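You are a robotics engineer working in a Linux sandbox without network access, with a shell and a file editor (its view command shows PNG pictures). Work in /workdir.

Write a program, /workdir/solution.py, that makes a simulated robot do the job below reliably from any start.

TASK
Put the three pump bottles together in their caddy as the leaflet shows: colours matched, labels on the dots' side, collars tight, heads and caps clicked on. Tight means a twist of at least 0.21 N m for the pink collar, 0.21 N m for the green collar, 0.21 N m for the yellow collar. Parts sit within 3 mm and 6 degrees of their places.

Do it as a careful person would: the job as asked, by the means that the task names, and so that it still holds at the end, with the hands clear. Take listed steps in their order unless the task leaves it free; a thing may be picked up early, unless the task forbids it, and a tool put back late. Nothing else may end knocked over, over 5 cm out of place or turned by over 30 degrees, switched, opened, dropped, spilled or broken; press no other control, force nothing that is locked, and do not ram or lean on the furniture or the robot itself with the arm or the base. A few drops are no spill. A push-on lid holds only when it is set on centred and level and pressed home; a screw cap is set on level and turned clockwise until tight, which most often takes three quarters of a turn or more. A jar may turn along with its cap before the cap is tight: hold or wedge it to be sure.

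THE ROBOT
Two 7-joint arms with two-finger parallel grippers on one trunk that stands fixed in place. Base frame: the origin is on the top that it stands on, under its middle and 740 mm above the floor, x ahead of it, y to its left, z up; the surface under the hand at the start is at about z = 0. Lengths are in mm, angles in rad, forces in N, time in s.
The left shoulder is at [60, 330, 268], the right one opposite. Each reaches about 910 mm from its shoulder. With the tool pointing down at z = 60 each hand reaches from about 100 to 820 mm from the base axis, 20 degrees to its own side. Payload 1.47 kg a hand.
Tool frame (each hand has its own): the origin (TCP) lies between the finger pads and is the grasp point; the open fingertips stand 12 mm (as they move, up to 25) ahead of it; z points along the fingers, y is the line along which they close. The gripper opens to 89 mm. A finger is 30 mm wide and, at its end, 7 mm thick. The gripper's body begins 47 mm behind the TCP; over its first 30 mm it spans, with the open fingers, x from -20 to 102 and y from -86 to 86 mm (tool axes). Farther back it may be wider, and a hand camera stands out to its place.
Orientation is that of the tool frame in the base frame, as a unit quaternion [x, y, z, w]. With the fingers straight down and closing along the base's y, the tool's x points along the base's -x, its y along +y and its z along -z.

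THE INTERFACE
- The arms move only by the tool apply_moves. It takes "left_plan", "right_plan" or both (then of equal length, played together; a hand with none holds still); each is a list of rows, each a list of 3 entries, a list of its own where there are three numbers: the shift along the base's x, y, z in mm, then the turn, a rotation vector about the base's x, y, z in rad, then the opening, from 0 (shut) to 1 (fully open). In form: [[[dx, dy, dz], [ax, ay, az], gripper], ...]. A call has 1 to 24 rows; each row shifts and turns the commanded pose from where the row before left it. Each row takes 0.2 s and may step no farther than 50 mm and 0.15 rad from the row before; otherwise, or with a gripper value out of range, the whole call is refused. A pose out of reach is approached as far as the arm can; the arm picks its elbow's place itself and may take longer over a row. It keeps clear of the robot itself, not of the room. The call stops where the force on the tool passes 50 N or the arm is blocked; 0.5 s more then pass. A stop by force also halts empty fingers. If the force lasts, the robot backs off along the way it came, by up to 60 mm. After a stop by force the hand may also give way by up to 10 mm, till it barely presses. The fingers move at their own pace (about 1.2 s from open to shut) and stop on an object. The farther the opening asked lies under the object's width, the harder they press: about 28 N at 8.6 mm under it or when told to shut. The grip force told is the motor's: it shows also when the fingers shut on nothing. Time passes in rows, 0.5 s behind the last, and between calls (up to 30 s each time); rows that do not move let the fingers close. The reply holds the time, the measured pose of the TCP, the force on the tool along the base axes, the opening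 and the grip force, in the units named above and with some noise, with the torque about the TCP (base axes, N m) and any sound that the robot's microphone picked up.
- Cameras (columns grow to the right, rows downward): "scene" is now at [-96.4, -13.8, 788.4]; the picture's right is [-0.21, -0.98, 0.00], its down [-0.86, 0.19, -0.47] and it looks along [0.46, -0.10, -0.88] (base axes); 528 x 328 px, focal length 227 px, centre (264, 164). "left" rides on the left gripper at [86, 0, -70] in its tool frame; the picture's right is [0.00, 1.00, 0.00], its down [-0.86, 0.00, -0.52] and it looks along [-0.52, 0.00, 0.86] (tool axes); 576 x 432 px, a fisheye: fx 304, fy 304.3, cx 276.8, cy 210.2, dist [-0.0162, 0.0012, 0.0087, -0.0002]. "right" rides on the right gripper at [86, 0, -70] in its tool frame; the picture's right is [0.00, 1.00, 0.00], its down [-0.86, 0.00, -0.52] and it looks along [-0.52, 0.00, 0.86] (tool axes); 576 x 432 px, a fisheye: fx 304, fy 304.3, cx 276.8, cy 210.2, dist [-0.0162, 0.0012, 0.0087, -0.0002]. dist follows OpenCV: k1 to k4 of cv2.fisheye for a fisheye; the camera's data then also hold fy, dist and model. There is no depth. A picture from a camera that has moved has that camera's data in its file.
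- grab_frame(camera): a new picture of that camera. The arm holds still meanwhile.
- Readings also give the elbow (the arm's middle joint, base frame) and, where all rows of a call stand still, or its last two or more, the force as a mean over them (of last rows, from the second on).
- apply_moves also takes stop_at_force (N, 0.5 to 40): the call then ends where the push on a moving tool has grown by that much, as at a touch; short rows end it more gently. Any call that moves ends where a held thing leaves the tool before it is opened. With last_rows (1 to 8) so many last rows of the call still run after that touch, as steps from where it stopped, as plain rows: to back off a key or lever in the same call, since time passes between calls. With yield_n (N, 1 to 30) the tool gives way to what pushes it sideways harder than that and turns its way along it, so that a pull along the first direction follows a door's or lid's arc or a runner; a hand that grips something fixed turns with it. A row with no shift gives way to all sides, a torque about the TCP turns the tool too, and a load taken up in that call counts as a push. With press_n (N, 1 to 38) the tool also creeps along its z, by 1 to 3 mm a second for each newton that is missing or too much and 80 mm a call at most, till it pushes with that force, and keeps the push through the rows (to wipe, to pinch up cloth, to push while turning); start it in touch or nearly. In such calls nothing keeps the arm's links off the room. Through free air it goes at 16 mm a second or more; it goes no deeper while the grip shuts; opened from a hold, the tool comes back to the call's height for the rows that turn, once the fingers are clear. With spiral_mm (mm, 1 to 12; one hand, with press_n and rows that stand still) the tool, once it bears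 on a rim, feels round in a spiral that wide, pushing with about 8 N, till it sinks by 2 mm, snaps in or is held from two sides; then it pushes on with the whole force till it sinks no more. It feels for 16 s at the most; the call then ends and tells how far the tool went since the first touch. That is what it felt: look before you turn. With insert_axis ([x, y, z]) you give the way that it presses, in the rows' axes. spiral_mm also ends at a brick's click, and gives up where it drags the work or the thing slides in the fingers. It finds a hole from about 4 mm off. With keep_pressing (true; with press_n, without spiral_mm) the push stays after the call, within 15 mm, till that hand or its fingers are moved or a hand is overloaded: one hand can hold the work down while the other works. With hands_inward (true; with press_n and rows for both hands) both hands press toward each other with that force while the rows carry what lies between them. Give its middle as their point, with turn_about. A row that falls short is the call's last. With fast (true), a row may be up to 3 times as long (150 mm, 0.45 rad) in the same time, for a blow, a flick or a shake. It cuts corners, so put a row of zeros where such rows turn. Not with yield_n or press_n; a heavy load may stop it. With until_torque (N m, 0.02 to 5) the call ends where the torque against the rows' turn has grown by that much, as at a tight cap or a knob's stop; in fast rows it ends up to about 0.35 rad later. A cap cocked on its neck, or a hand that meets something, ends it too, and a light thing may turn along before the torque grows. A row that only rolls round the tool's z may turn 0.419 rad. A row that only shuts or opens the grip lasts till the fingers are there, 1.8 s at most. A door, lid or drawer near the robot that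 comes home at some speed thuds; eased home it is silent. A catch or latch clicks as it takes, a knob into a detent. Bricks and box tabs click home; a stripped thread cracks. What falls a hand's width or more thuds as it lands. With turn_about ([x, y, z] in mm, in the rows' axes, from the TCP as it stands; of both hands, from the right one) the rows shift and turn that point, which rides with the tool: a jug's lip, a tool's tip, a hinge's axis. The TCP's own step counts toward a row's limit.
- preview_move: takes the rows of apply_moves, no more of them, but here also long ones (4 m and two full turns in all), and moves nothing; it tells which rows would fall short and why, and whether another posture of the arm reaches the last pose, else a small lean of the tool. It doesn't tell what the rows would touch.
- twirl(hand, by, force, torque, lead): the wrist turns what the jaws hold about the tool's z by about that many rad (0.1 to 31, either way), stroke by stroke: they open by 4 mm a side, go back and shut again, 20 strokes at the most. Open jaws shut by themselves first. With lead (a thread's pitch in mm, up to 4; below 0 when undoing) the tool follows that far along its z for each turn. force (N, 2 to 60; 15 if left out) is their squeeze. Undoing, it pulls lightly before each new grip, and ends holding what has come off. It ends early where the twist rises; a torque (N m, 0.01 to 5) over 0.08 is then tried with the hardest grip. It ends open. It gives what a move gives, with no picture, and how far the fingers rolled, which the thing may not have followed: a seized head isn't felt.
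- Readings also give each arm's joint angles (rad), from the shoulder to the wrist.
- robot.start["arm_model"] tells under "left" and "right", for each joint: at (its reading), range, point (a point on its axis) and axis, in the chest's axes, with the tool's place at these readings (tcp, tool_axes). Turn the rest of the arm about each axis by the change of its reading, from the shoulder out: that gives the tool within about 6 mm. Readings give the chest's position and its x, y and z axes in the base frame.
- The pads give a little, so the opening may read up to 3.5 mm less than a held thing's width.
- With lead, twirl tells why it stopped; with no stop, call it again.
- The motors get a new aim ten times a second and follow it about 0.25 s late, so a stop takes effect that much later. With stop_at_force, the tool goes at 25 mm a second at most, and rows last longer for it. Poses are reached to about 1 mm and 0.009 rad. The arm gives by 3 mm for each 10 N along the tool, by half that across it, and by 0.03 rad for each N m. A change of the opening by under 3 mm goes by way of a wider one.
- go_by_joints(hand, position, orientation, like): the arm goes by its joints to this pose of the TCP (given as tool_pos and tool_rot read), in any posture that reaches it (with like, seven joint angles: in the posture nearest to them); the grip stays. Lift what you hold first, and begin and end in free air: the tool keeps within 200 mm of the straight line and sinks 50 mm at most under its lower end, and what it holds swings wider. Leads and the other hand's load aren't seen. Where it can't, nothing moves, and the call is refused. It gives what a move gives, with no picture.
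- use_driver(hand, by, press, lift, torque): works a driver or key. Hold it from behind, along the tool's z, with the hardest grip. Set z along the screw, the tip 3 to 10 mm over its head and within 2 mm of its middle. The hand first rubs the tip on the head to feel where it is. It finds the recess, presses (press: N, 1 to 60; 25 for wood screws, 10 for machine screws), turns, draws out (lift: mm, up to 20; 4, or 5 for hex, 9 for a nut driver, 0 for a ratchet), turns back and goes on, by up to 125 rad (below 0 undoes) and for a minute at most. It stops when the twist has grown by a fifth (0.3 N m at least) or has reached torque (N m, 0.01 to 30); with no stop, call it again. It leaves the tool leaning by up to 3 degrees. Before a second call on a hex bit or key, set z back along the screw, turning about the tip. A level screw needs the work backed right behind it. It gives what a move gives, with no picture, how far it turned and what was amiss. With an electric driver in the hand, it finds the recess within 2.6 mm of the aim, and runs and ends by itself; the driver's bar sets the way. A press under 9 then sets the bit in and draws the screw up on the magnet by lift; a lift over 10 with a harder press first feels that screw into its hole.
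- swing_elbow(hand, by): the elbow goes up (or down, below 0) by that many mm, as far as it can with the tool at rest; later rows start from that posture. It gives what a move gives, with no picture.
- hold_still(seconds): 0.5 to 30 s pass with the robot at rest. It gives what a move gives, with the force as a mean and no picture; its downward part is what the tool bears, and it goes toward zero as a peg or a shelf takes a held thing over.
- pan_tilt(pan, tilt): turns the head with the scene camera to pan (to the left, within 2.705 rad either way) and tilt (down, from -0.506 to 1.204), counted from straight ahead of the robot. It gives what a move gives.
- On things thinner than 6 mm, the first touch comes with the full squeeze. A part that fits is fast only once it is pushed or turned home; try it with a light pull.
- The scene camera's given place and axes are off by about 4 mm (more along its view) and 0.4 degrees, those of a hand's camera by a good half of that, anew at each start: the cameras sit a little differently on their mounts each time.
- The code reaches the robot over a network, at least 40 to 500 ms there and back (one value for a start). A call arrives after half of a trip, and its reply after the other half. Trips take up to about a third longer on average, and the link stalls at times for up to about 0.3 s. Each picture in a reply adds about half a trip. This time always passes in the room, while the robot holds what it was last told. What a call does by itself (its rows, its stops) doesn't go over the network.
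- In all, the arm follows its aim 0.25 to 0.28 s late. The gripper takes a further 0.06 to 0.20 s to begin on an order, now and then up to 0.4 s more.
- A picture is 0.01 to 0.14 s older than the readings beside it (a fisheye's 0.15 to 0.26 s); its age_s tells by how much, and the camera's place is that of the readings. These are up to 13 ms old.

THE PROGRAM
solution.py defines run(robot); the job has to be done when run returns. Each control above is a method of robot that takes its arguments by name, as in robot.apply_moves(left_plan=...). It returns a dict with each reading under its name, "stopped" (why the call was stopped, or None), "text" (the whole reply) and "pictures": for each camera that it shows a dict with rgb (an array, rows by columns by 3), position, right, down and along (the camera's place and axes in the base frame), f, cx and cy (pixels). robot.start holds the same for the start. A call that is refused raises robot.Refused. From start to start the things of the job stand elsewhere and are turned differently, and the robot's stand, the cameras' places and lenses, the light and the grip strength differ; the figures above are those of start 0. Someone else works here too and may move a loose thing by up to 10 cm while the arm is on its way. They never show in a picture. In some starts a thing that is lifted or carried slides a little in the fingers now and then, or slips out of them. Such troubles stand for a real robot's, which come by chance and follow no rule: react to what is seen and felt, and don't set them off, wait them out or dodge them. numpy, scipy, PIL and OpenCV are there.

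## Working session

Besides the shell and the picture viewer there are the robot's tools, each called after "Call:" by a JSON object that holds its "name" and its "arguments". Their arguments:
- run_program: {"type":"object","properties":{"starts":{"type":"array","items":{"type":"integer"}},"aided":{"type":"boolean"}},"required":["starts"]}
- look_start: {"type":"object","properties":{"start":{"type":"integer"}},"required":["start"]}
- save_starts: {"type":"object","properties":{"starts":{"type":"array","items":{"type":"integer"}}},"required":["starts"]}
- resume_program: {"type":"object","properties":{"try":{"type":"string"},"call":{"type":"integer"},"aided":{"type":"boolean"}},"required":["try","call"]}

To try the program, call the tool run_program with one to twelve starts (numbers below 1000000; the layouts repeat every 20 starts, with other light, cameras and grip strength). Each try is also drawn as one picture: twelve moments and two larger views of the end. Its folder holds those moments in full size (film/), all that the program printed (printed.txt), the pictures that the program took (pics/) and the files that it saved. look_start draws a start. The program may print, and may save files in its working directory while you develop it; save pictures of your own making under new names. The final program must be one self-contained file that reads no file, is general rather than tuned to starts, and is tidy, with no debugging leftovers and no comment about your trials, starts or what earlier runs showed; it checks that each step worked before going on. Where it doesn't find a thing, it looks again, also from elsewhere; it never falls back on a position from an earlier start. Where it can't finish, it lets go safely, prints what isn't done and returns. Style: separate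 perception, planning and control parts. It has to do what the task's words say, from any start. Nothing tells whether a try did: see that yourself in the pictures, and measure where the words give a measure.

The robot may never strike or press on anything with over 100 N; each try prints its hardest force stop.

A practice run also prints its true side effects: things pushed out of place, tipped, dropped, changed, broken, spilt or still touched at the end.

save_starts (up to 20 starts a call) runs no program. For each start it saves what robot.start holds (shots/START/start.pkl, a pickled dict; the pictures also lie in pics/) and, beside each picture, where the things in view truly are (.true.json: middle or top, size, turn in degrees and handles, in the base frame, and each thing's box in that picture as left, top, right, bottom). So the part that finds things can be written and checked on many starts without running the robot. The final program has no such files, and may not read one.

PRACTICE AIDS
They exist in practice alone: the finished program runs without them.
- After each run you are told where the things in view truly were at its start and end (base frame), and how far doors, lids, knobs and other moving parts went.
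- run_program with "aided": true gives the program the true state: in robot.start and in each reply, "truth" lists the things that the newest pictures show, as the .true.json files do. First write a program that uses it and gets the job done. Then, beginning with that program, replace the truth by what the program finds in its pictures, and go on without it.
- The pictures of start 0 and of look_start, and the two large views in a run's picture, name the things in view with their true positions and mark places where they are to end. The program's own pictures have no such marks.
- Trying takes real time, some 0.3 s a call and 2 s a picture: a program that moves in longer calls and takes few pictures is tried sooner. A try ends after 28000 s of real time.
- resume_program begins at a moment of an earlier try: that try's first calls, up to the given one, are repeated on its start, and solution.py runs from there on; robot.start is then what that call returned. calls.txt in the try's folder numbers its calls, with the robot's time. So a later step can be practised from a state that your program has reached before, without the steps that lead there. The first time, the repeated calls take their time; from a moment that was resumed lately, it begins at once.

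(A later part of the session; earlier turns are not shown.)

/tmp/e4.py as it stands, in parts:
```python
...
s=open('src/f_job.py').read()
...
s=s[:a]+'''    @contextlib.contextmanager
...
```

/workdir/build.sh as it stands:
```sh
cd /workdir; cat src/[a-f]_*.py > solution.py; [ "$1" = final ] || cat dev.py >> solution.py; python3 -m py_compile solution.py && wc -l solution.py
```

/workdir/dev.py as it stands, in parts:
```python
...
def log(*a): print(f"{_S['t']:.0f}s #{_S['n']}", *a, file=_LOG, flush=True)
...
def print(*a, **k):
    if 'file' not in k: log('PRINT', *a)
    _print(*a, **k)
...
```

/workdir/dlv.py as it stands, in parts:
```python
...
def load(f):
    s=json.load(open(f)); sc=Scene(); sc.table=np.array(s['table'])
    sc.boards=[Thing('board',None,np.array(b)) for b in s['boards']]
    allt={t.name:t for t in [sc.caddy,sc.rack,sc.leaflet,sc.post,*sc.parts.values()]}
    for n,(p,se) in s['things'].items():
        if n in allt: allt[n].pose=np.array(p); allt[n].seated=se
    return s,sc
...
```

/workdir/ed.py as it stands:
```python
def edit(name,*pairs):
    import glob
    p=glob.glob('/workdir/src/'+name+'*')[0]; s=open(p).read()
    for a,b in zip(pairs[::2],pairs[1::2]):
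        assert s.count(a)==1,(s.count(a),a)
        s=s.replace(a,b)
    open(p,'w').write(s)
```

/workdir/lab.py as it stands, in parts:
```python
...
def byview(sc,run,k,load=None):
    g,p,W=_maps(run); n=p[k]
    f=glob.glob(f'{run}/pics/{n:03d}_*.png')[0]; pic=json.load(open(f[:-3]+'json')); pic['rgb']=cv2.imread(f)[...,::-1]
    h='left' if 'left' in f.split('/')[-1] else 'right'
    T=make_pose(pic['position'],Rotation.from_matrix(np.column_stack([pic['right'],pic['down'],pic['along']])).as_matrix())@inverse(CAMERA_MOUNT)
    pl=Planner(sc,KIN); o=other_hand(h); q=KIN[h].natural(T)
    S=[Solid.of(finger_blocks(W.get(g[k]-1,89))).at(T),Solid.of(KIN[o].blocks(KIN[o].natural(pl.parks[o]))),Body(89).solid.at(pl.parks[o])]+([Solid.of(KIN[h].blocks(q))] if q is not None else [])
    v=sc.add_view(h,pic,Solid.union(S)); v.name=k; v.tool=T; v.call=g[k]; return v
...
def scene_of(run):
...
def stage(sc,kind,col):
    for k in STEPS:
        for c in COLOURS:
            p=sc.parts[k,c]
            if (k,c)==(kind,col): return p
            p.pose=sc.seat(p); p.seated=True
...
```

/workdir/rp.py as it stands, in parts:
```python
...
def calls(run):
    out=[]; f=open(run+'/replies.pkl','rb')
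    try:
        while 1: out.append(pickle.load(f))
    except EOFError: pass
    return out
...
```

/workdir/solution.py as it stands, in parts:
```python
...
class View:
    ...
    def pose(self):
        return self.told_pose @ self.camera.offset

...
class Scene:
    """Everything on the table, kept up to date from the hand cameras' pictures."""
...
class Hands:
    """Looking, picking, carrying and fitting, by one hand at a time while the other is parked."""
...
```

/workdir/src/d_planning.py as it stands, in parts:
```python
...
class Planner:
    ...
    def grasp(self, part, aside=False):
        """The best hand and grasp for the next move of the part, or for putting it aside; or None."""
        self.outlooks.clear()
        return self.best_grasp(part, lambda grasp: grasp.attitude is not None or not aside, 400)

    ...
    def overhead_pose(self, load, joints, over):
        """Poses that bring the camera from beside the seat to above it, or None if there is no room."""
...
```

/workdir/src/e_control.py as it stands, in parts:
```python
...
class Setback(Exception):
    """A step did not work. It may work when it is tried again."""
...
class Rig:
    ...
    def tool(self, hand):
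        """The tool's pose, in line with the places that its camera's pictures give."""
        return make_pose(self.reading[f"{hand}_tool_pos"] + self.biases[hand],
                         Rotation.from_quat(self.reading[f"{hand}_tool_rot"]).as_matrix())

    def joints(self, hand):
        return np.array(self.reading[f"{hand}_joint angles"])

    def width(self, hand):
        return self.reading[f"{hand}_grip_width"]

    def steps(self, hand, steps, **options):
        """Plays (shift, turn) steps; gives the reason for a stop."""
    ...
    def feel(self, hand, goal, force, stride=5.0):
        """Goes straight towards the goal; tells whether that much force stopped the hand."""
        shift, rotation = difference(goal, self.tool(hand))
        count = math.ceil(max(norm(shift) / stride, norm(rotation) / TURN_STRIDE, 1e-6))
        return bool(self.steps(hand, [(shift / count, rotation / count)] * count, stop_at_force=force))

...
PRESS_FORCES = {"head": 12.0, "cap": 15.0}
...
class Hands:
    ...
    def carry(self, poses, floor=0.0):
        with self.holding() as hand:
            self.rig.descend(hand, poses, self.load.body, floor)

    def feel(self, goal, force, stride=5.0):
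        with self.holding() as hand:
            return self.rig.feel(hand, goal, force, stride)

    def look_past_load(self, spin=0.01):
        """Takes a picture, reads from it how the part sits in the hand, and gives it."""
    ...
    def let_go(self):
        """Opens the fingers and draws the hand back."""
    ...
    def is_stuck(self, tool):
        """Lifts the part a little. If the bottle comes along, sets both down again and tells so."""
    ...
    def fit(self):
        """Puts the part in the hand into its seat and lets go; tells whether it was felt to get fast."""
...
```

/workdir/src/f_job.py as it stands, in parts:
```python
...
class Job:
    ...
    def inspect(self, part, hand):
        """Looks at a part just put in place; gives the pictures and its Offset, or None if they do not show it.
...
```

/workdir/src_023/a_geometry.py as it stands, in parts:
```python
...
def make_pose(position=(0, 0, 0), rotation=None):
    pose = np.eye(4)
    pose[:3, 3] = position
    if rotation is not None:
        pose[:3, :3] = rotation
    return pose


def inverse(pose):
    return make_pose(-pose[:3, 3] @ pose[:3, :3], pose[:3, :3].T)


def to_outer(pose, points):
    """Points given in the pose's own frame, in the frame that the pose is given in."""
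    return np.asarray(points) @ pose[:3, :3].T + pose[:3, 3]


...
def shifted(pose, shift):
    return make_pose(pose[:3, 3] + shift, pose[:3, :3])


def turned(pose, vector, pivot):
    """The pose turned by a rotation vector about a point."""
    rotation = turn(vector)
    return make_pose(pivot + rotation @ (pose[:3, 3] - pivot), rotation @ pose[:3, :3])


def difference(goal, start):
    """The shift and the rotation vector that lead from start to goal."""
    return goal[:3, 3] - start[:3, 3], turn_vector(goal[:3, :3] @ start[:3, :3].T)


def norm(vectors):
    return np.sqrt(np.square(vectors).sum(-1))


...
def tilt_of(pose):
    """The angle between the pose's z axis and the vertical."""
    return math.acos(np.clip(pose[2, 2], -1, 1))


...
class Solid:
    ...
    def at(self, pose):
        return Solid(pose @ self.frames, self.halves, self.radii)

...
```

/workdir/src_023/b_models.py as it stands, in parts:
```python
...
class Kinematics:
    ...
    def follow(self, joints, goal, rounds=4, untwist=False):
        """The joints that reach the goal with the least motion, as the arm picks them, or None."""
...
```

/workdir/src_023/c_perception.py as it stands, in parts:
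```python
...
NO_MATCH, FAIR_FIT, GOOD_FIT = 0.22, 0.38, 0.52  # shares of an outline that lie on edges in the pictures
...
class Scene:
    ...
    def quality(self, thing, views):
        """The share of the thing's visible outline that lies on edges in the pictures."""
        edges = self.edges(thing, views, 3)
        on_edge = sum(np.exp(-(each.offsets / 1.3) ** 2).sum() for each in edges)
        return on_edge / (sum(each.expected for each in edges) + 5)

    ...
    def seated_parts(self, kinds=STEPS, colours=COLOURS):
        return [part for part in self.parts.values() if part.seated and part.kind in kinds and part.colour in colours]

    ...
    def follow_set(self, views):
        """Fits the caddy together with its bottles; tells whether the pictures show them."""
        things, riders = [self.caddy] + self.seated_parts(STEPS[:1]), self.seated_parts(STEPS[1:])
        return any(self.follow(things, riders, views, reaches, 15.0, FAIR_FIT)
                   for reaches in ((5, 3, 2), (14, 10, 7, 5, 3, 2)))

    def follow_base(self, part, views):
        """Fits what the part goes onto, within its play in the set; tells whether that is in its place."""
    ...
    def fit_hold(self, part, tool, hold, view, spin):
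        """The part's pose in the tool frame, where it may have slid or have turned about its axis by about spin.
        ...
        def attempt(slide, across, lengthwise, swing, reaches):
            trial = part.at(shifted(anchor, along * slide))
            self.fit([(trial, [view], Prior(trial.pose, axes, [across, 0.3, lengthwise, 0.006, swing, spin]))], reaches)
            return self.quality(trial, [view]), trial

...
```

View /workdir/v/slid.png

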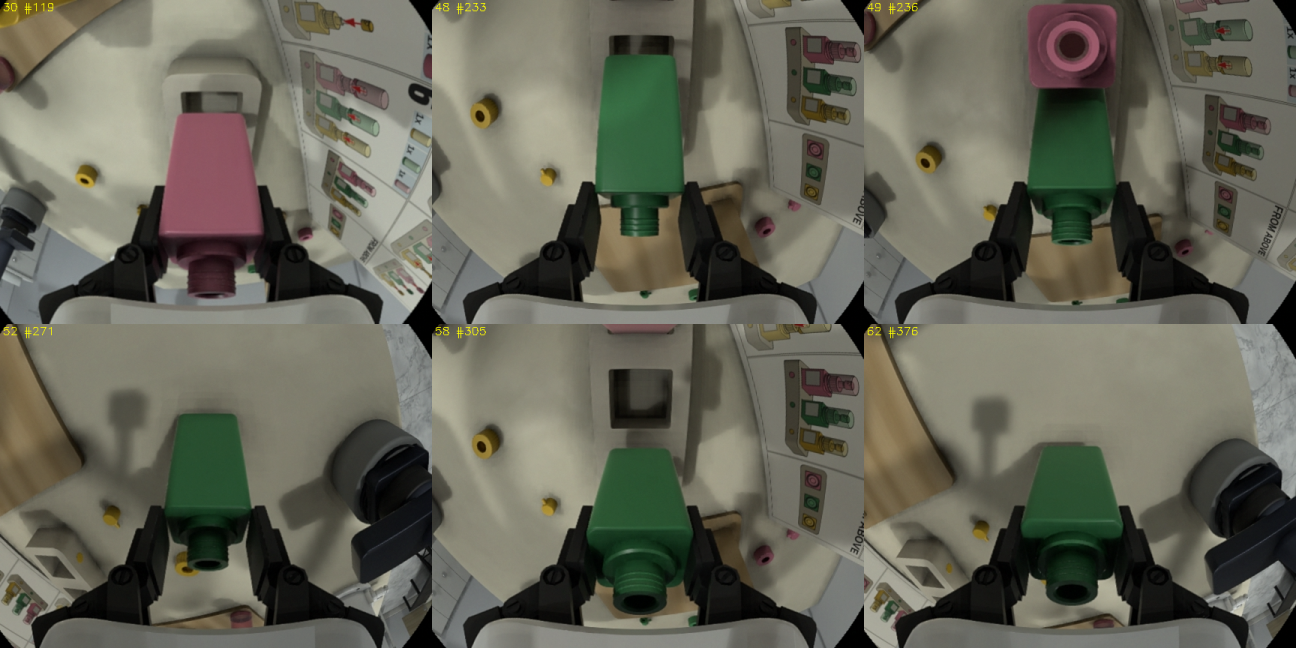

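```bash
cd /workdir; cp -r src src_025; python3 - <<'EOF'
from ed import edit
edit('c_',
'''        """The part's pose in the tool frame, where it may have slid or have turned about its axis by about spin.

        One camera tells distance poorly, so the part is taken to have stayed put unless the picture speaks against it.
        """''',
'''        """The part's pose in the tool frame, where it may have slid or have turned about its axis by about spin.

        One camera tells distance poorly, so the part is taken to have stayed put unless the picture speaks against it.
        A long part may also have slid so far that it dangles by its end.
        """''',
'''        def attempt(slide, across, lengthwise, swing, reaches):
            trial = part.at(shifted(anchor, along * slide))
''',
'''        def attempt(slide, across, lengthwise, swing, reaches, dangle=0.0):
            trial = part.at(turned(shifted(anchor, along * slide), tool[:3, 1] * dangle, to_outer(tool, Z * 15)))
''',
'''        slid = free_quality > firm_quality + 0.15 or norm(firm.middle - part.at(anchor).middle) > 1.8
''',
'''        if part.kind in ("bottle", "cap") and max(firm_quality, free_quality) < GOOD_FIT:
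            down = -math.copysign(1, along @ (Z - tool[:3, 2]))
            fits = [attempt(down * slide, 4, 4, 0.15, (10, 7, 4, 3, 2), dangle)
                    for slide in (14, 22, 30) for dangle in np.arange(-0.75, 0.8, 0.25)]
            free_quality, free = max(fits + [(free_quality + 0.15, free)], key=lambda fit: fit[0])
        slid = free_quality > firm_quality + 0.15 or norm(firm.middle - part.at(anchor).middle) > 1.8
''')
EOF
sh build.sh; cat > x5.py <<'EOF'
from lab import *
import time
run='runs/025_start166'
sc=scene_of(run)
stage(sc,'bottle','green'); part=sc.parts['bottle','green']; part.pose=None
for k in (48,49,50,51,52,58,59,62):
    v=byview(sc,run,k); tool=v.tool
    hold=make_pose((1,0,74.9),np.diag([-1.,1,-1]))
    t=time.time(); h=sc.fit_hold(part,tool,hold,v,0.01); t=time.time()-t
    truth=[l for l in open(run+'/calls.log') if l.startswith(f'{v.call-1} ')][0].split('held')[1].strip()
    print(k,np.round(to_outer(h,[0,0,53]),1),round(np.degrees(tilt_of(tool@h))),'true',truth,'q',round(sc.quality(part.at(tool@h),[v]),2),'firm',round(sc.quality(part.at(tool@hold),[v]),2),round(t,2))
EOF
python3 x5.py
```

```text
2754 solution.py
48 [20.2  0.1 51. ] 43 true [20.  -0.2 51.2] 43 q 0.86 firm 0.04 0.28
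49 [10.5 -0.1 52.7] 25 true [11.6  0.1 52.6] 27 q 0.8 firm 0.07 0.27
50 [17.8  0.1 50.2] 40 true [18.5 -0.1 50.5] 40 q 0.86 firm 0.04 0.28
51 [ 8.6 -0.1 52.3] 21 true [ 9.7 -0.1 51.1] 24 q 0.81 firm 0.07 0.27
52 [ 5.3  0.1 54.9] 18 true [ 6.2 -0.  54.4] 18 q 0.78 firm 0.09 0.25
58 [ 0.   0.1 27. ] 0 true [ 0.4  0.3 26.9] 0 q 0.74 firm 0.31 0.07
59 [-0.3  0.1 27.4] 1 true [ 0.5 -0.1 27.6] 0 q 0.6 firm 0.26 0.07
62 [-0.7  0.2 32.5] 1 true [-0.4 -0.4 32.3] 1 q 0.76 firm 0.17 0.06
```

```bash
cd /workdir; python3 - <<'EOF'
from ed import edit
edit('c_',
'''            free_quality, free = max(fits + [(free_quality + 0.15, free)], key=lambda fit: fit[0])
''',
'''            quality, dangling = max(fits, key=lambda fit: fit[0])
            if quality > max(firm_quality, free_quality) + 0.15:
                return inverse(tool) @ dangling.pose
''',
'''            self.follow([self.caddy], [], views)
''',
'''            self.follow([self.caddy], self.seated_parts(), views, least=FAIR_FIT)
''',
'''        """Puts the caddy there, with what it holds."""
        shift, rotation = difference(pose, self.caddy.pose)
        for thing in self.seated_parts() + [self.caddy]:
            thing.pose = shifted(turned(thing.pose, Z * rotation[2], self.caddy.middle), shift * [1, 1, 0])
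''',
'''        """Puts the caddy there, with the parts that it holds in their seats."""
        self.caddy.pose = pose
        for part in self.seated_parts():
            part.pose = self.seat(part)
''')
edit('e_',
'''class CaddyMoved(Setback):
    """The caddy is not where it was last seen."""
''',
'''class SetInDoubt(Setback):
    """A setback that may mean that the caddy is not where it is believed to be."""
''',
'''# How a part goes into its seat: the heights above it at which it is centred before it meets an opening,
# the height under which it has gone in, the force that ends the descent, and its play in the opening.
Mating = namedtuple("Mating", "gates inside force play")
MATINGS = {"bottle": Mating((33,), 3.0, 6.0, 1.2), "pump": Mating((100, 31), 3.0, 4.0, 2.0),
           "collar": Mating((46, 18), 12.4, 5.0, 1.0), "head": Mating((10.5,), 9.5, 4.0, 0.7),
           "cap": Mating((61, 29), 3.7, 6.0, 1.0)}
''',
'''# How a part goes into its seat: the heights above it at which it is centred before it meets an opening,
# the height under which it has gone in, the height and the force that end the descent, its play in the
# opening, and how far it may have slid in the fingers.
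Mating = namedtuple("Mating", "gates inside end force play slide")
MATINGS = {"bottle": Mating((33,), 10.0, -2.0, 6.0, 1.2, 14.0),
           "pump": Mating((100, 31), 7.0, -2.0, 4.0, 2.0, 14.0),
           "collar": Mating((46, 18), 12.4, 7.4, 5.0, 1.0, 4.5),
           "head": Mating((10.5,), 9.5, 4.5, 4.0, 0.7, 4.5),
           "cap": Mating((61, 29), 3.7, -1.3, 6.0, 1.0, 14.0)}
''',
'''        if part.kind == "head" and grasp.attitude is None:
            self.look_past_load(spin=0.15)
''',
'''        if grasp.attitude is None:
            self.check_hold(spin=0.15 if part.kind == "head" else 0.01)
''',
'''                raise Setback("it slipped out of the fingers")
''',
'''                raise Setback("it slipped out of the fingers")
            if rig.width(load.hand) < load.grasp.width - 3:
                load.grasp = load.grasp._replace(width=rig.width(load.hand))
                raise Setback("it has shifted in the fingers")
''',
'''    def deliver(self):
''',
'''    def check_hold(self, spin=0.01):
        """Makes sure by a picture that the part is held well enough to go into its seat, and gives the picture."""
        view = self.look_past_load(spin)
        if self.load.slide > MATINGS[self.load.part.kind].slide:
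            raise Setback("it has slid too far in the fingers")
        return view

    def deliver(self):
''',
'''        views = []
        beyond = self.planner.overhead_pose(load, rig.joints(load.hand), over)
        if beyond is not None:
            self.carry(beyond + beyond[-1:])
            views.append(self.look_past_load())
            self.carry(beyond[-2::-1] + [over])
        views.append(self.look_past_load())
        if load.part.kind in ("collar", "head") and load.slide > 4.5:
            raise Setback("it has slid too far in the fingers")
        if not self.scene.follow_set(views):
            raise CaddyMoved("the caddy is no longer where it was")
        if not self.scene.follow_base(load.part, views):
            raise Setback("its bottle is not in its place")
''',
'''        views = [self.check_hold()]
        beyond = self.planner.overhead_pose(load, rig.joints(load.hand), over)
        if beyond is not None:
            self.carry(beyond + beyond[-1:])
            views = [self.check_hold()]
            self.carry(beyond[-2::-1] + [over])
            views.append(self.check_hold())
        if not self.scene.follow_set(views):
            raise SetInDoubt("the caddy is no longer where it was")
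        if not self.scene.follow_base(load.part, views):
            raise SetInDoubt("its bottle is not in its place")
''',
'''                self.feel(shifted(aim, Z * (mating.inside - 5)), mating.force, 1.0 if mating.gates[-1] < 20 else 2.5)
''',
'''                self.feel(shifted(aim, Z * mating.end), mating.force, 1.0 if mating.gates[-1] < 20 else 2.5)
''',
'''        """Pushes a head or a cap down till it clicks, and then on to its stop; tells whether it clicked."""
        for force in PRESS_FORCES[self.load.part.kind] * np.array([1, 1, 1.3, 1.7]):
            if not self.rig.snapped:
                self.feel(shifted(tool, Z * -force / 3), float(force), 1.0)
        if self.rig.snapped:
            self.feel(shifted(tool, Z * -3.5), 7.0, 1.0)
        return self.rig.snapped
''',
'''        """Pushes a head or a cap down till it clicks and on to its stop, then eases off; tells whether it clicked."""
        rig, hand = self.rig, self.load.hand
        strain = np.zeros(3)  # how far the commanded place lies beyond the tool's

        def push(depth, force):
            goal = shifted(tool, Z * -depth)
            return np.zeros(3) if self.feel(goal, force, 1.0) else strain + difference(goal, rig.tool(hand))[0]

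        for share in (1, 1, 1.3, 1.7):
            if not rig.snapped:
                force = share * PRESS_FORCES[self.load.part.kind]
                strain = push(force / 3, force)
        if rig.snapped and norm(strain) < 8:
            strain = push(3.5, 7.0)
        rig.steps(hand, [(-0.8 * strain, np.zeros(3))])
        return rig.snapped
''',
'''            if fast or self.is_stuck(tool):
                self.let_go()
                return fast
''',
'''            if fast or self.is_stuck(tool):
                with contextlib.suppress(Setback):
                    self.let_go()
                return fast
''',
'''        raise Setback("it does not go on")''', '''        raise SetInDoubt("it does not go on")''')
edit('f_',
'''        scene = self.scene
        views, offset = self.inspect(part, hand)
        seat = scene.seat(part)
        if part.kind in ("bottle", "pump") and offset is None:
''',
'''        scene = self.scene
        part.seated = part.kind not in ("bottle", "pump")
        views, offset = self.inspect(part, hand)
        seat = scene.seat(part)
        if not part.seated and offset is None:
''',
'isinstance(setback, CaddyMoved)', 'isinstance(setback, SetInDoubt)')
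EOF
sh build.sh; python3 x5.py | head -3; awk 'length>120' src/*.py; grep -n "CaddyMoved" src/*.py dev.py
```

```text
2778 solution.py
48 [20.2  0.1 51. ] 43 true [20.  -0.2 51.2] 43 q 0.86 firm 0.04 0.3
49 [10.5 -0.1 52.7] 25 true [11.6  0.1 52.6] 27 q 0.8 firm 0.07 0.3
50 [17.8  0.1 50.2] 40 true [18.5 -0.1 50.5] 40 q 0.86 firm 0.04 0.35
```

```bash
cd /workdir; cat >> dev.py <<'EOF'
_fhold = Scene.fit_hold
def _fq(s, p, tool, hold, view, spin):
    r = _fhold(s, p, tool, hold, view, spin); log('  holdq', p.kind, '%.2f' % s.quality(p.at(tool @ r), [view])); return r
Scene.fit_hold = _fq
EOF
cat > inject.py <<'EOF'

_aim = Hands.aim
_todo = {('bottle', 'yellow'), ('collar', 'green'), ('cap', 'yellow')}
def _aim2(s, goal):
    key = (s.load.part.kind, s.load.part.colour)
    if key in _todo:
        _todo.discard(key); log('INJECT', key)
        c = s.scene.caddy
        d = c.pose[:3, 0] * 11 + c.pose[:3, 1] * 4
        for t in [c] + s.scene.seated_parts(): t.pose = shifted(t.pose, d)
        raise SetInDoubt('injected')
    return _aim(s, goal)
Hands.aim = _aim2
EOF
sh build.sh; cat inject.py >> solution.py
```

```text
2782 solution.py
```

Call:
{"name": "run_program", "arguments": {"starts": [166,167,164,161], "aided": true}}

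```text
start 166: the program ran to its end; ended at 2020 s after 1214 calls; force stops 0; side effects: none; picture: runs/026_start166/film.png
truly, at the start (base frame, mm): bottle caddy middle [423.0, -2.0, 20.0], turned -111.0 degrees; pink bottle middle [185.0, 419.0, 53.0], turned -143.0 degrees; pink pump middle [435.0, -364.0, 83.0], turned -98.0 degrees; green bottle middle [556.0, 367.0, 23.0], turned -4.0 degrees; green pump middle [454.0, -225.0, 83.0], turned -98.0 degrees; yellow bottle middle [385.0, 232.0, 61.0], turned -29.0 degrees; yellow pump middle [444.0, -295.0, 83.0], turned -98.0 degrees; pink collar middle [525.0, -285.0, 9.0], turned -96.0 degrees; pink pump head middle [575.0, -258.0, 8.0], turned -107.0 degrees; pink travel cap middle [251.0, 206.0, 40.0], turned -42.0 degrees; green collar middle [376.0, -470.0, 9.0], turned 171.0 degrees; green pump head middle [279.0, -415.0, 8.0], turned -5.0 degrees; green travel cap middle [395.0, 349.0, 40.0], turned 1.0 degrees; yellow collar middle [243.0, 21.0, 9.0], turned 83.0 degrees; yellow pump head middle [274.0, -81.0, 8.0], turned 176.0 degrees; yellow travel cap middle [416.0, 476.0, 19.0], turned -98.0 degrees
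truly, at the end (base frame, mm): bottle caddy middle [423.0, -2.0, 20.0], turned -111.0 degrees; pink bottle middle [450.0, 69.0, 63.0], turned -112.0 degrees; green bottle middle [423.0, -1.0, 63.0], turned -111.0 degrees; yellow bottle middle [396.0, -71.0, 63.0], turned -112.0 degrees; pink collar middle [450.0, 69.0, 112.0], turned -111.0 degrees; pink pump head middle [447.0, 69.0, 144.0], turned -112.0 degrees; pink travel cap middle [450.0, 69.0, 126.0], turned -29.0 degrees; green collar middle [423.0, -1.0, 112.0], turned 157.0 degrees; green pump head middle [420.0, -1.0, 144.0], turned -112.0 degrees; green travel cap middle [423.0, -1.0, 126.0], turned 6.0 degrees; yellow collar middle [396.0, -71.0, 112.0], turned 84.0 degrees; yellow pump head middle [394.0, -71.0, 144.0], turned -113.0 degrees; yellow travel cap middle [396.0, -71.0, 126.0], turned -100.0 degrees; bottle leaflet middle [620.0, 6.0, 133.0], turned -88.0 degrees; pump board middle [358.0, -283.0, 58.0], turned -98.0 degrees; bottle board middle [347.0, 307.0, 4.0], turned -89.0 degrees
All three bottles are put together.

start 167: the program ran to its end; ended at 2155 s after 1341 calls; force stops 0; side effects: none; picture: runs/026_start167/film.png
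truly, at the start (base frame, mm): bottle caddy middle [361.0, -33.0, 20.0], turned -91.0 degrees; pink bottle middle [199.0, 332.0, 23.0], turned 79.0 degrees; pink pump middle [463.0, -410.0, 83.0], turned -90.0 degrees; green bottle middle [464.0, -128.0, 53.0], turned 169.0 degrees; green pump middle [463.0, -270.0, 83.0], turned -90.0 degrees; yellow bottle middle [642.0, 254.0, 53.0], turned -33.0 degrees; yellow pump middle [463.0, -340.0, 83.0], turned -90.0 degrees; pink collar middle [77.0, -173.0, 9.0], turned 98.0 degrees; pink pump head middle [526.0, -295.0, 8.0], turned 139.0 degrees; pink travel cap middle [250.0, -43.0, 32.0], turned -177.0 degrees; green collar middle [315.0, -387.0, 17.0], turned 178.0 degrees; green pump head middle [162.0, -206.0, 8.0], turned -119.0 degrees; green travel cap middle [330.0, 357.0, 40.0], turned -109.0 degrees; yellow collar middle [203.0, -507.0, 9.0], turned -159.0 degrees; yellow pump head middle [219.0, -139.0, 8.0], turned -145.0 degrees; yellow travel cap middle [189.0, 106.0, 32.0], turned -110.0 degrees
truly, at the end (base frame, mm): bottle caddy middle [361.0, -33.0, 20.0], turned -91.0 degrees; pink bottle middle [363.0, 42.0, 63.0], turned -91.0 degrees; green bottle middle [361.0, -34.0, 63.0], turned -91.0 degrees; yellow bottle middle [359.0, -109.0, 63.0], turned -92.0 degrees; pink collar middle [363.0, 42.0, 112.0], turned 141.0 degrees; pink pump head middle [359.0, 42.0, 144.0], turned -91.0 degrees; pink travel cap middle [363.0, 42.0, 126.0], turned -171.0 degrees; green collar middle [361.0, -34.0, 112.0], turned 175.0 degrees; green pump head middle [358.0, -33.0, 144.0], turned -90.0 degrees; green travel cap middle [361.0, -34.0, 126.0], turned -111.0 degrees; yellow collar middle [359.0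, -109.0, 112.0], turned -176.0 degrees; yellow pump head middle [355.0, -109.0, 144.0], turned -93.0 degrees; yellow travel cap middle [359.0, -109.0, 126.0], turned -109.0 degrees; bottle leaflet middle [612.0, -22.0, 133.0], turned -90.0 degrees; pump board middle [374.0, -339.0, 58.0], turned -90.0 degrees
All three bottles are put together.

start 164: the program ran to its end; ended at 1987 s after 1178 calls; force stops 0; side effects: none; picture: runs/026_start164/film.png
truly, at the start (base frame, mm): bottle caddy middle [350.0, -21.0, 20.0], turned -133.0 degrees; pink bottle middle [608.0, 368.0, 53.0], turned -87.0 degrees; pink pump middle [463.0, -360.0, 83.0], turned -90.0 degrees; green bottle middle [169.0, 270.0, 23.0], turned -75.0 degrees; green pump middle [463.0, -220.0, 83.0], turned -90.0 degrees; yellow bottle middle [183.0, 144.0, 53.0], turned -179.0 degrees; yellow pump middle [463.0, -290.0, 83.0], turned -90.0 degrees; pink collar middle [518.0, -333.0, 9.0], turned -53.0 degrees; pink pump head middle [436.0, -453.0, 8.0], turned -141.0 degrees; pink travel cap middle [280.0, 389.0, 40.0], turned -3.0 degrees; green collar middle [176.0, -213.0, 9.0], turned -56.0 degrees; green pump head middle [487.0, -25.0, 8.0], turned 3.0 degrees; green travel cap middle [421.0, 141.0, 32.0], turned 45.0 degrees; yellow collar middle [342.0, -189.0, 17.0], turned 103.0 degrees; yellow pump head middle [391.0, -249.0, 16.0], turned 80.0 degrees; yellow travel cap middle [370.0, 426.0, 40.0], turned -61.0 degrees
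truly, at the end (base frame, mm): bottle caddy middle [350.0, -21.0, 20.0], turned -134.0 degrees; pink bottle middle [402.0, 34.0, 63.0], turned -134.0 degrees; pink pump middle [402.0, 33.0, 82.0], turned -84.0 degrees; green bottle middle [349.0, -21.0, 63.0], turned -134.0 degrees; green pump middle [350.0, -21.0, 82.0], turned -100.0 degrees; yellow bottle middle [299.0, -76.0, 63.0], turned -134.0 degrees; yellow pump middle [299.0, -75.0, 82.0], turned -95.0 degrees; pink collar middle [402.0, 34.0, 112.0], turned -65.0 degrees; pink pump head middle [400.0, 35.0, 144.0], turned -133.0 degrees; pink travel cap middle [402.0, 34.0, 126.0], turned -10.0 degrees; green collar middle [349.0, -21.0, 112.0], turned -40.0 degrees; green pump head middle [348.0, -19.0, 144.0], turned -134.0 degrees; green travel cap middle [349.0, -21.0, 126.0], turned 50.0 degrees; yellow collar middle [299.0, -76.0, 112.0], turned 88.0 degrees; yellow pump head middle [297.0, -73.0, 144.0], turned -133.0 degrees; yellow travel cap middle [299.0, -76.0, 126.0], turned -73.0 degrees
All three bottles are put together.

start 161: the program ran to its end; ended at 2382 s after 1227 calls; force stops 0; side effects: none; picture: runs/026_start161/film.png
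truly, at the start (base frame, mm): bottle caddy middle [395.0, 0.0, 20.0], turned -90.0 degrees; pink bottle middle [410.0, 166.0, 61.0], turned 162.0 degrees; pink pump middle [463.0, -360.0, 83.0], turned -90.0 degrees; green bottle middle [583.0, 348.0, 53.0], turned 5.0 degrees; green pump middle [463.0, -220.0, 83.0], turned -90.0 degrees; yellow bottle middle [262.0, 448.0, 53.0], turned -180.0 degrees; yellow pump middle [463.0, -290.0, 83.0], turned -90.0 degrees; pink collar middle [252.0, 16.0, 9.0], turned -23.0 degrees; pink pump head middle [338.0, -331.0, 16.0], turned -174.0 degrees; pink travel cap middle [253.0, -53.0, 32.0], turned 155.0 degrees; green collar middle [180.0, -366.0, 9.0], turned 179.0 degrees; green pump head middle [464.0, -13.0, 8.0], turned -58.0 degrees; green travel cap middle [122.0, 122.0, 32.0], turned 36.0 degrees; yellow collar middle [260.0, -296.0, 17.0], turned -101.0 degrees; yellow pump head middle [367.0, -287.0, 16.0], turned -118.0 degrees; yellow travel cap middle [194.0, 317.0, 19.0], turned 88.0 degrees
truly, at the end (base frame, mm): bottle caddy middle [395.0, 0.0, 20.0], turned -90.0 degrees; pink bottle middle [396.0, 76.0, 63.0], turned -90.0 degrees; pink pump middle [395.0, 76.0, 82.0], turned -90.0 degrees; green bottle middle [395.0, 0.0, 63.0], turned -90.0 degrees; green pump middle [394.0, 0.0, 82.0], turned -87.0 degrees; yellow bottle middle [395.0, -75.0, 63.0], turned -90.0 degrees; yellow pump middle [395.0, -75.0, 82.0], turned -82.0 degrees; pink collar middle [396.0, 76.0, 112.0], turned -29.0 degrees; pink pump head middle [392.0, 76.0, 144.0], turned -90.0 degrees; pink travel cap middle [396.0, 76.0, 126.0], turned 148.0 degrees; green collar middle [395.0, 0.0, 112.0], turned 146.0 degrees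; green pump head middle [391.0, 0.0, 144.0], turned -90.0 degrees; green travel cap middle [395.0, 0.0, 126.0], turned 56.0 degrees; yellow collar middle [395.0, -75.0, 112.0], turned -120.0 degrees; yellow pump head middle [392.0, -75.0, 144.0], turned -90.0 degrees; yellow travel cap middle [395.0, -75.0, 126.0], turned -32.0 degrees
All three bottles are put together.
```

```bash
cd /workdir; sh build.sh; grep "SETBACK\|HEARD\|VALUEERROR\|NO LOOK\|LOST\|TURNED\|is_raised\|Traceback\|NONE\|find_set" runs/026_*/log.txt | cut -c10-150; for k in bottle pump collar head cap; do echo -n "$k: "; grep -h "holdq $k" runs/026_*/log.txt | awk '{print $NF}' | sort -n | awk '{a[NR]=$1} END{print NR, a[1], a[2], a[3], a[int(NR*.1)], a[int(NR/2)], a[NR]}'; done
```

```text
2782 solution.py
start161/log.txt:158s #89 grasp NONE (19s cpu)
start161/log.txt:519s #257 SETBACK injected
start161/log.txt:616s #321 find_set err[-1.1 -0.6 -0.1] tilt 0+0 yaw+0 (4s cpu)
start161/log.txt:1154s #594 SETBACK injected
start161/log.txt:1255s #661 find_set err[-0.9 -0.5  0. ] tilt 0+0 yaw-0 (10s cpu)
start161/log.txt:2204s #1115 SETBACK injected
start161/log.txt:2300s #1179 find_set err[-0.9  0.1  0. ] tilt 0+0 yaw-0 (8s cpu)
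start164/log.txt:455s #273 SETBACK injected
start164/log.txt:535s #337 find_set err[-0.3 -1.5  0. ] tilt 0+0 yaw-1 (4s cpu)
start164/log.txt:793s #509 SETBACK it is no longer where it was
start164/log.txt:1054s #630 SETBACK injected
start164/log.txt:1132s #694 find_set err[-0.4 -1.3  0. ] tilt 0+0 yaw-0 (7s cpu)
start164/log.txt:1834s #1068 SETBACK injected
start164/log.txt:1914s #1131 find_set err[-0. -1.  0.] tilt 0+0 yaw+1 (7s cpu)
start166/log.txt:444s #277 SETBACK injected
start166/log.txt:518s #340 find_set err[-0.5  1.2  0. ] tilt 0+0 yaw-0 (4s cpu)
start166/log.txt:961s #577 SETBACK injected
start166/log.txt:1052s #644 find_set err[-0.1  1.2  0. ] tilt 0+0 yaw+0 (11s cpu)
start166/log.txt:1869s #1104 SETBACK injected
start166/log.txt:1945s #1167 find_set err[-0.1  1.5  0. ] tilt 0+0 yaw-0 (11s cpu)
start167/log.txt:207s #133 SETBACK the right hand did not arrive (stopped in row 13 (right hand): the held thing left the tool; the commanded
start167/log.txt:213s #136 SETBACK it slipped out of the fingers
start167/log.txt:232s #146 update pink bottle q0.00 lead0.00 since31 LOST true [393.0, 223.0, 31.0] 
start167/log.txt:239s #152 update pink bottle q0.00 lead0.00 since31 LOST true [393.0, 223.0, 31.0] 
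start167/log.txt:511s #334 SETBACK injected
start167/log.txt:594s #397 find_set err[ 0.3 -1.5 -0. ] tilt 0+0 yaw-0 (4s cpu)
start167/log.txt:687s #462 SETBACK its label faces the wrong way
start167/log.txt:1129s #710 SETBACK injected
start167/log.txt:1210s #775 find_set err[ 0.  -1.7 -0. ] tilt 0+0 yaw+0 (9s cpu)
start167/log.txt:1992s #1222 SETBACK injected
start167/log.txt:2071s #1286 find_set err[ 0.1 -1.1 -0. ] tilt 0+0 yaw-0 (8s cpu)
bottle: 59 0.46 0.49 0.53 0.59 0.68 0.82
pump: 48 0.35 0.38 0.38 0.39 0.49 0.66
collar: 61 0.40 0.41 0.45 0.69 0.82 0.89
head: 54 0.29 0.42 0.52 0.54 0.74 0.81
cap: 60 0.53 0.54 0.55 0.59 0.66 0.80
```

```bash
cd /workdir; ls; wc -l src/*.py; awk 'length>120' src/*.py; ls runs | tail -20
```

```text
__pycache__
all2.sh
bias.py
build.sh
cs.py
dev.py
dlv.py
ed.py
exp0.py
exp_press.py
fails.py
g0.py
geo_fit.py
inject.py
k.py
kin0.py
lab.py
lib0.py
m.py
mc.py
mc0.txt
mos.py
off.py
pics
plot.py
replay.py
rp.py
runs
sh.py
shots
slides.py
solution.py
src
src_013
src_019
src_020
src_021
src_023
src_025
start0
t1.py
t2.py
t3.py
t4.py
t5.py
t6.py
t7.py
top.py
tr.py
u1.py
u10.py
u11.py
u12.py
u13.py
u14.py
u15.py
u2.py
u3.py
u4.py
u5.py
u6.py
u7.py
u8.py
u9.py
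v
w0.py
w1.py
w2.py
w3.py
w4.py
w5.py
w6.py
w7.py
x1.py
x2.py
x3.py
x4.py
x5.py
   230 src/a_geometry.py
   230 src/b_models.py
   898 src/c_perception.py
   563 src/d_planning.py
   474 src/e_control.py
   256 src/f_job.py
  2651 total
023_start157
023_start158
023_start159
024_start155
025_start160
025_start161
025_start162
025_start163
025_start164
025_start165
025_start166
025_start167
025_start168
025_start169
025_start170
025_start171
026_start161
026_start164
026_start166
026_start167
```

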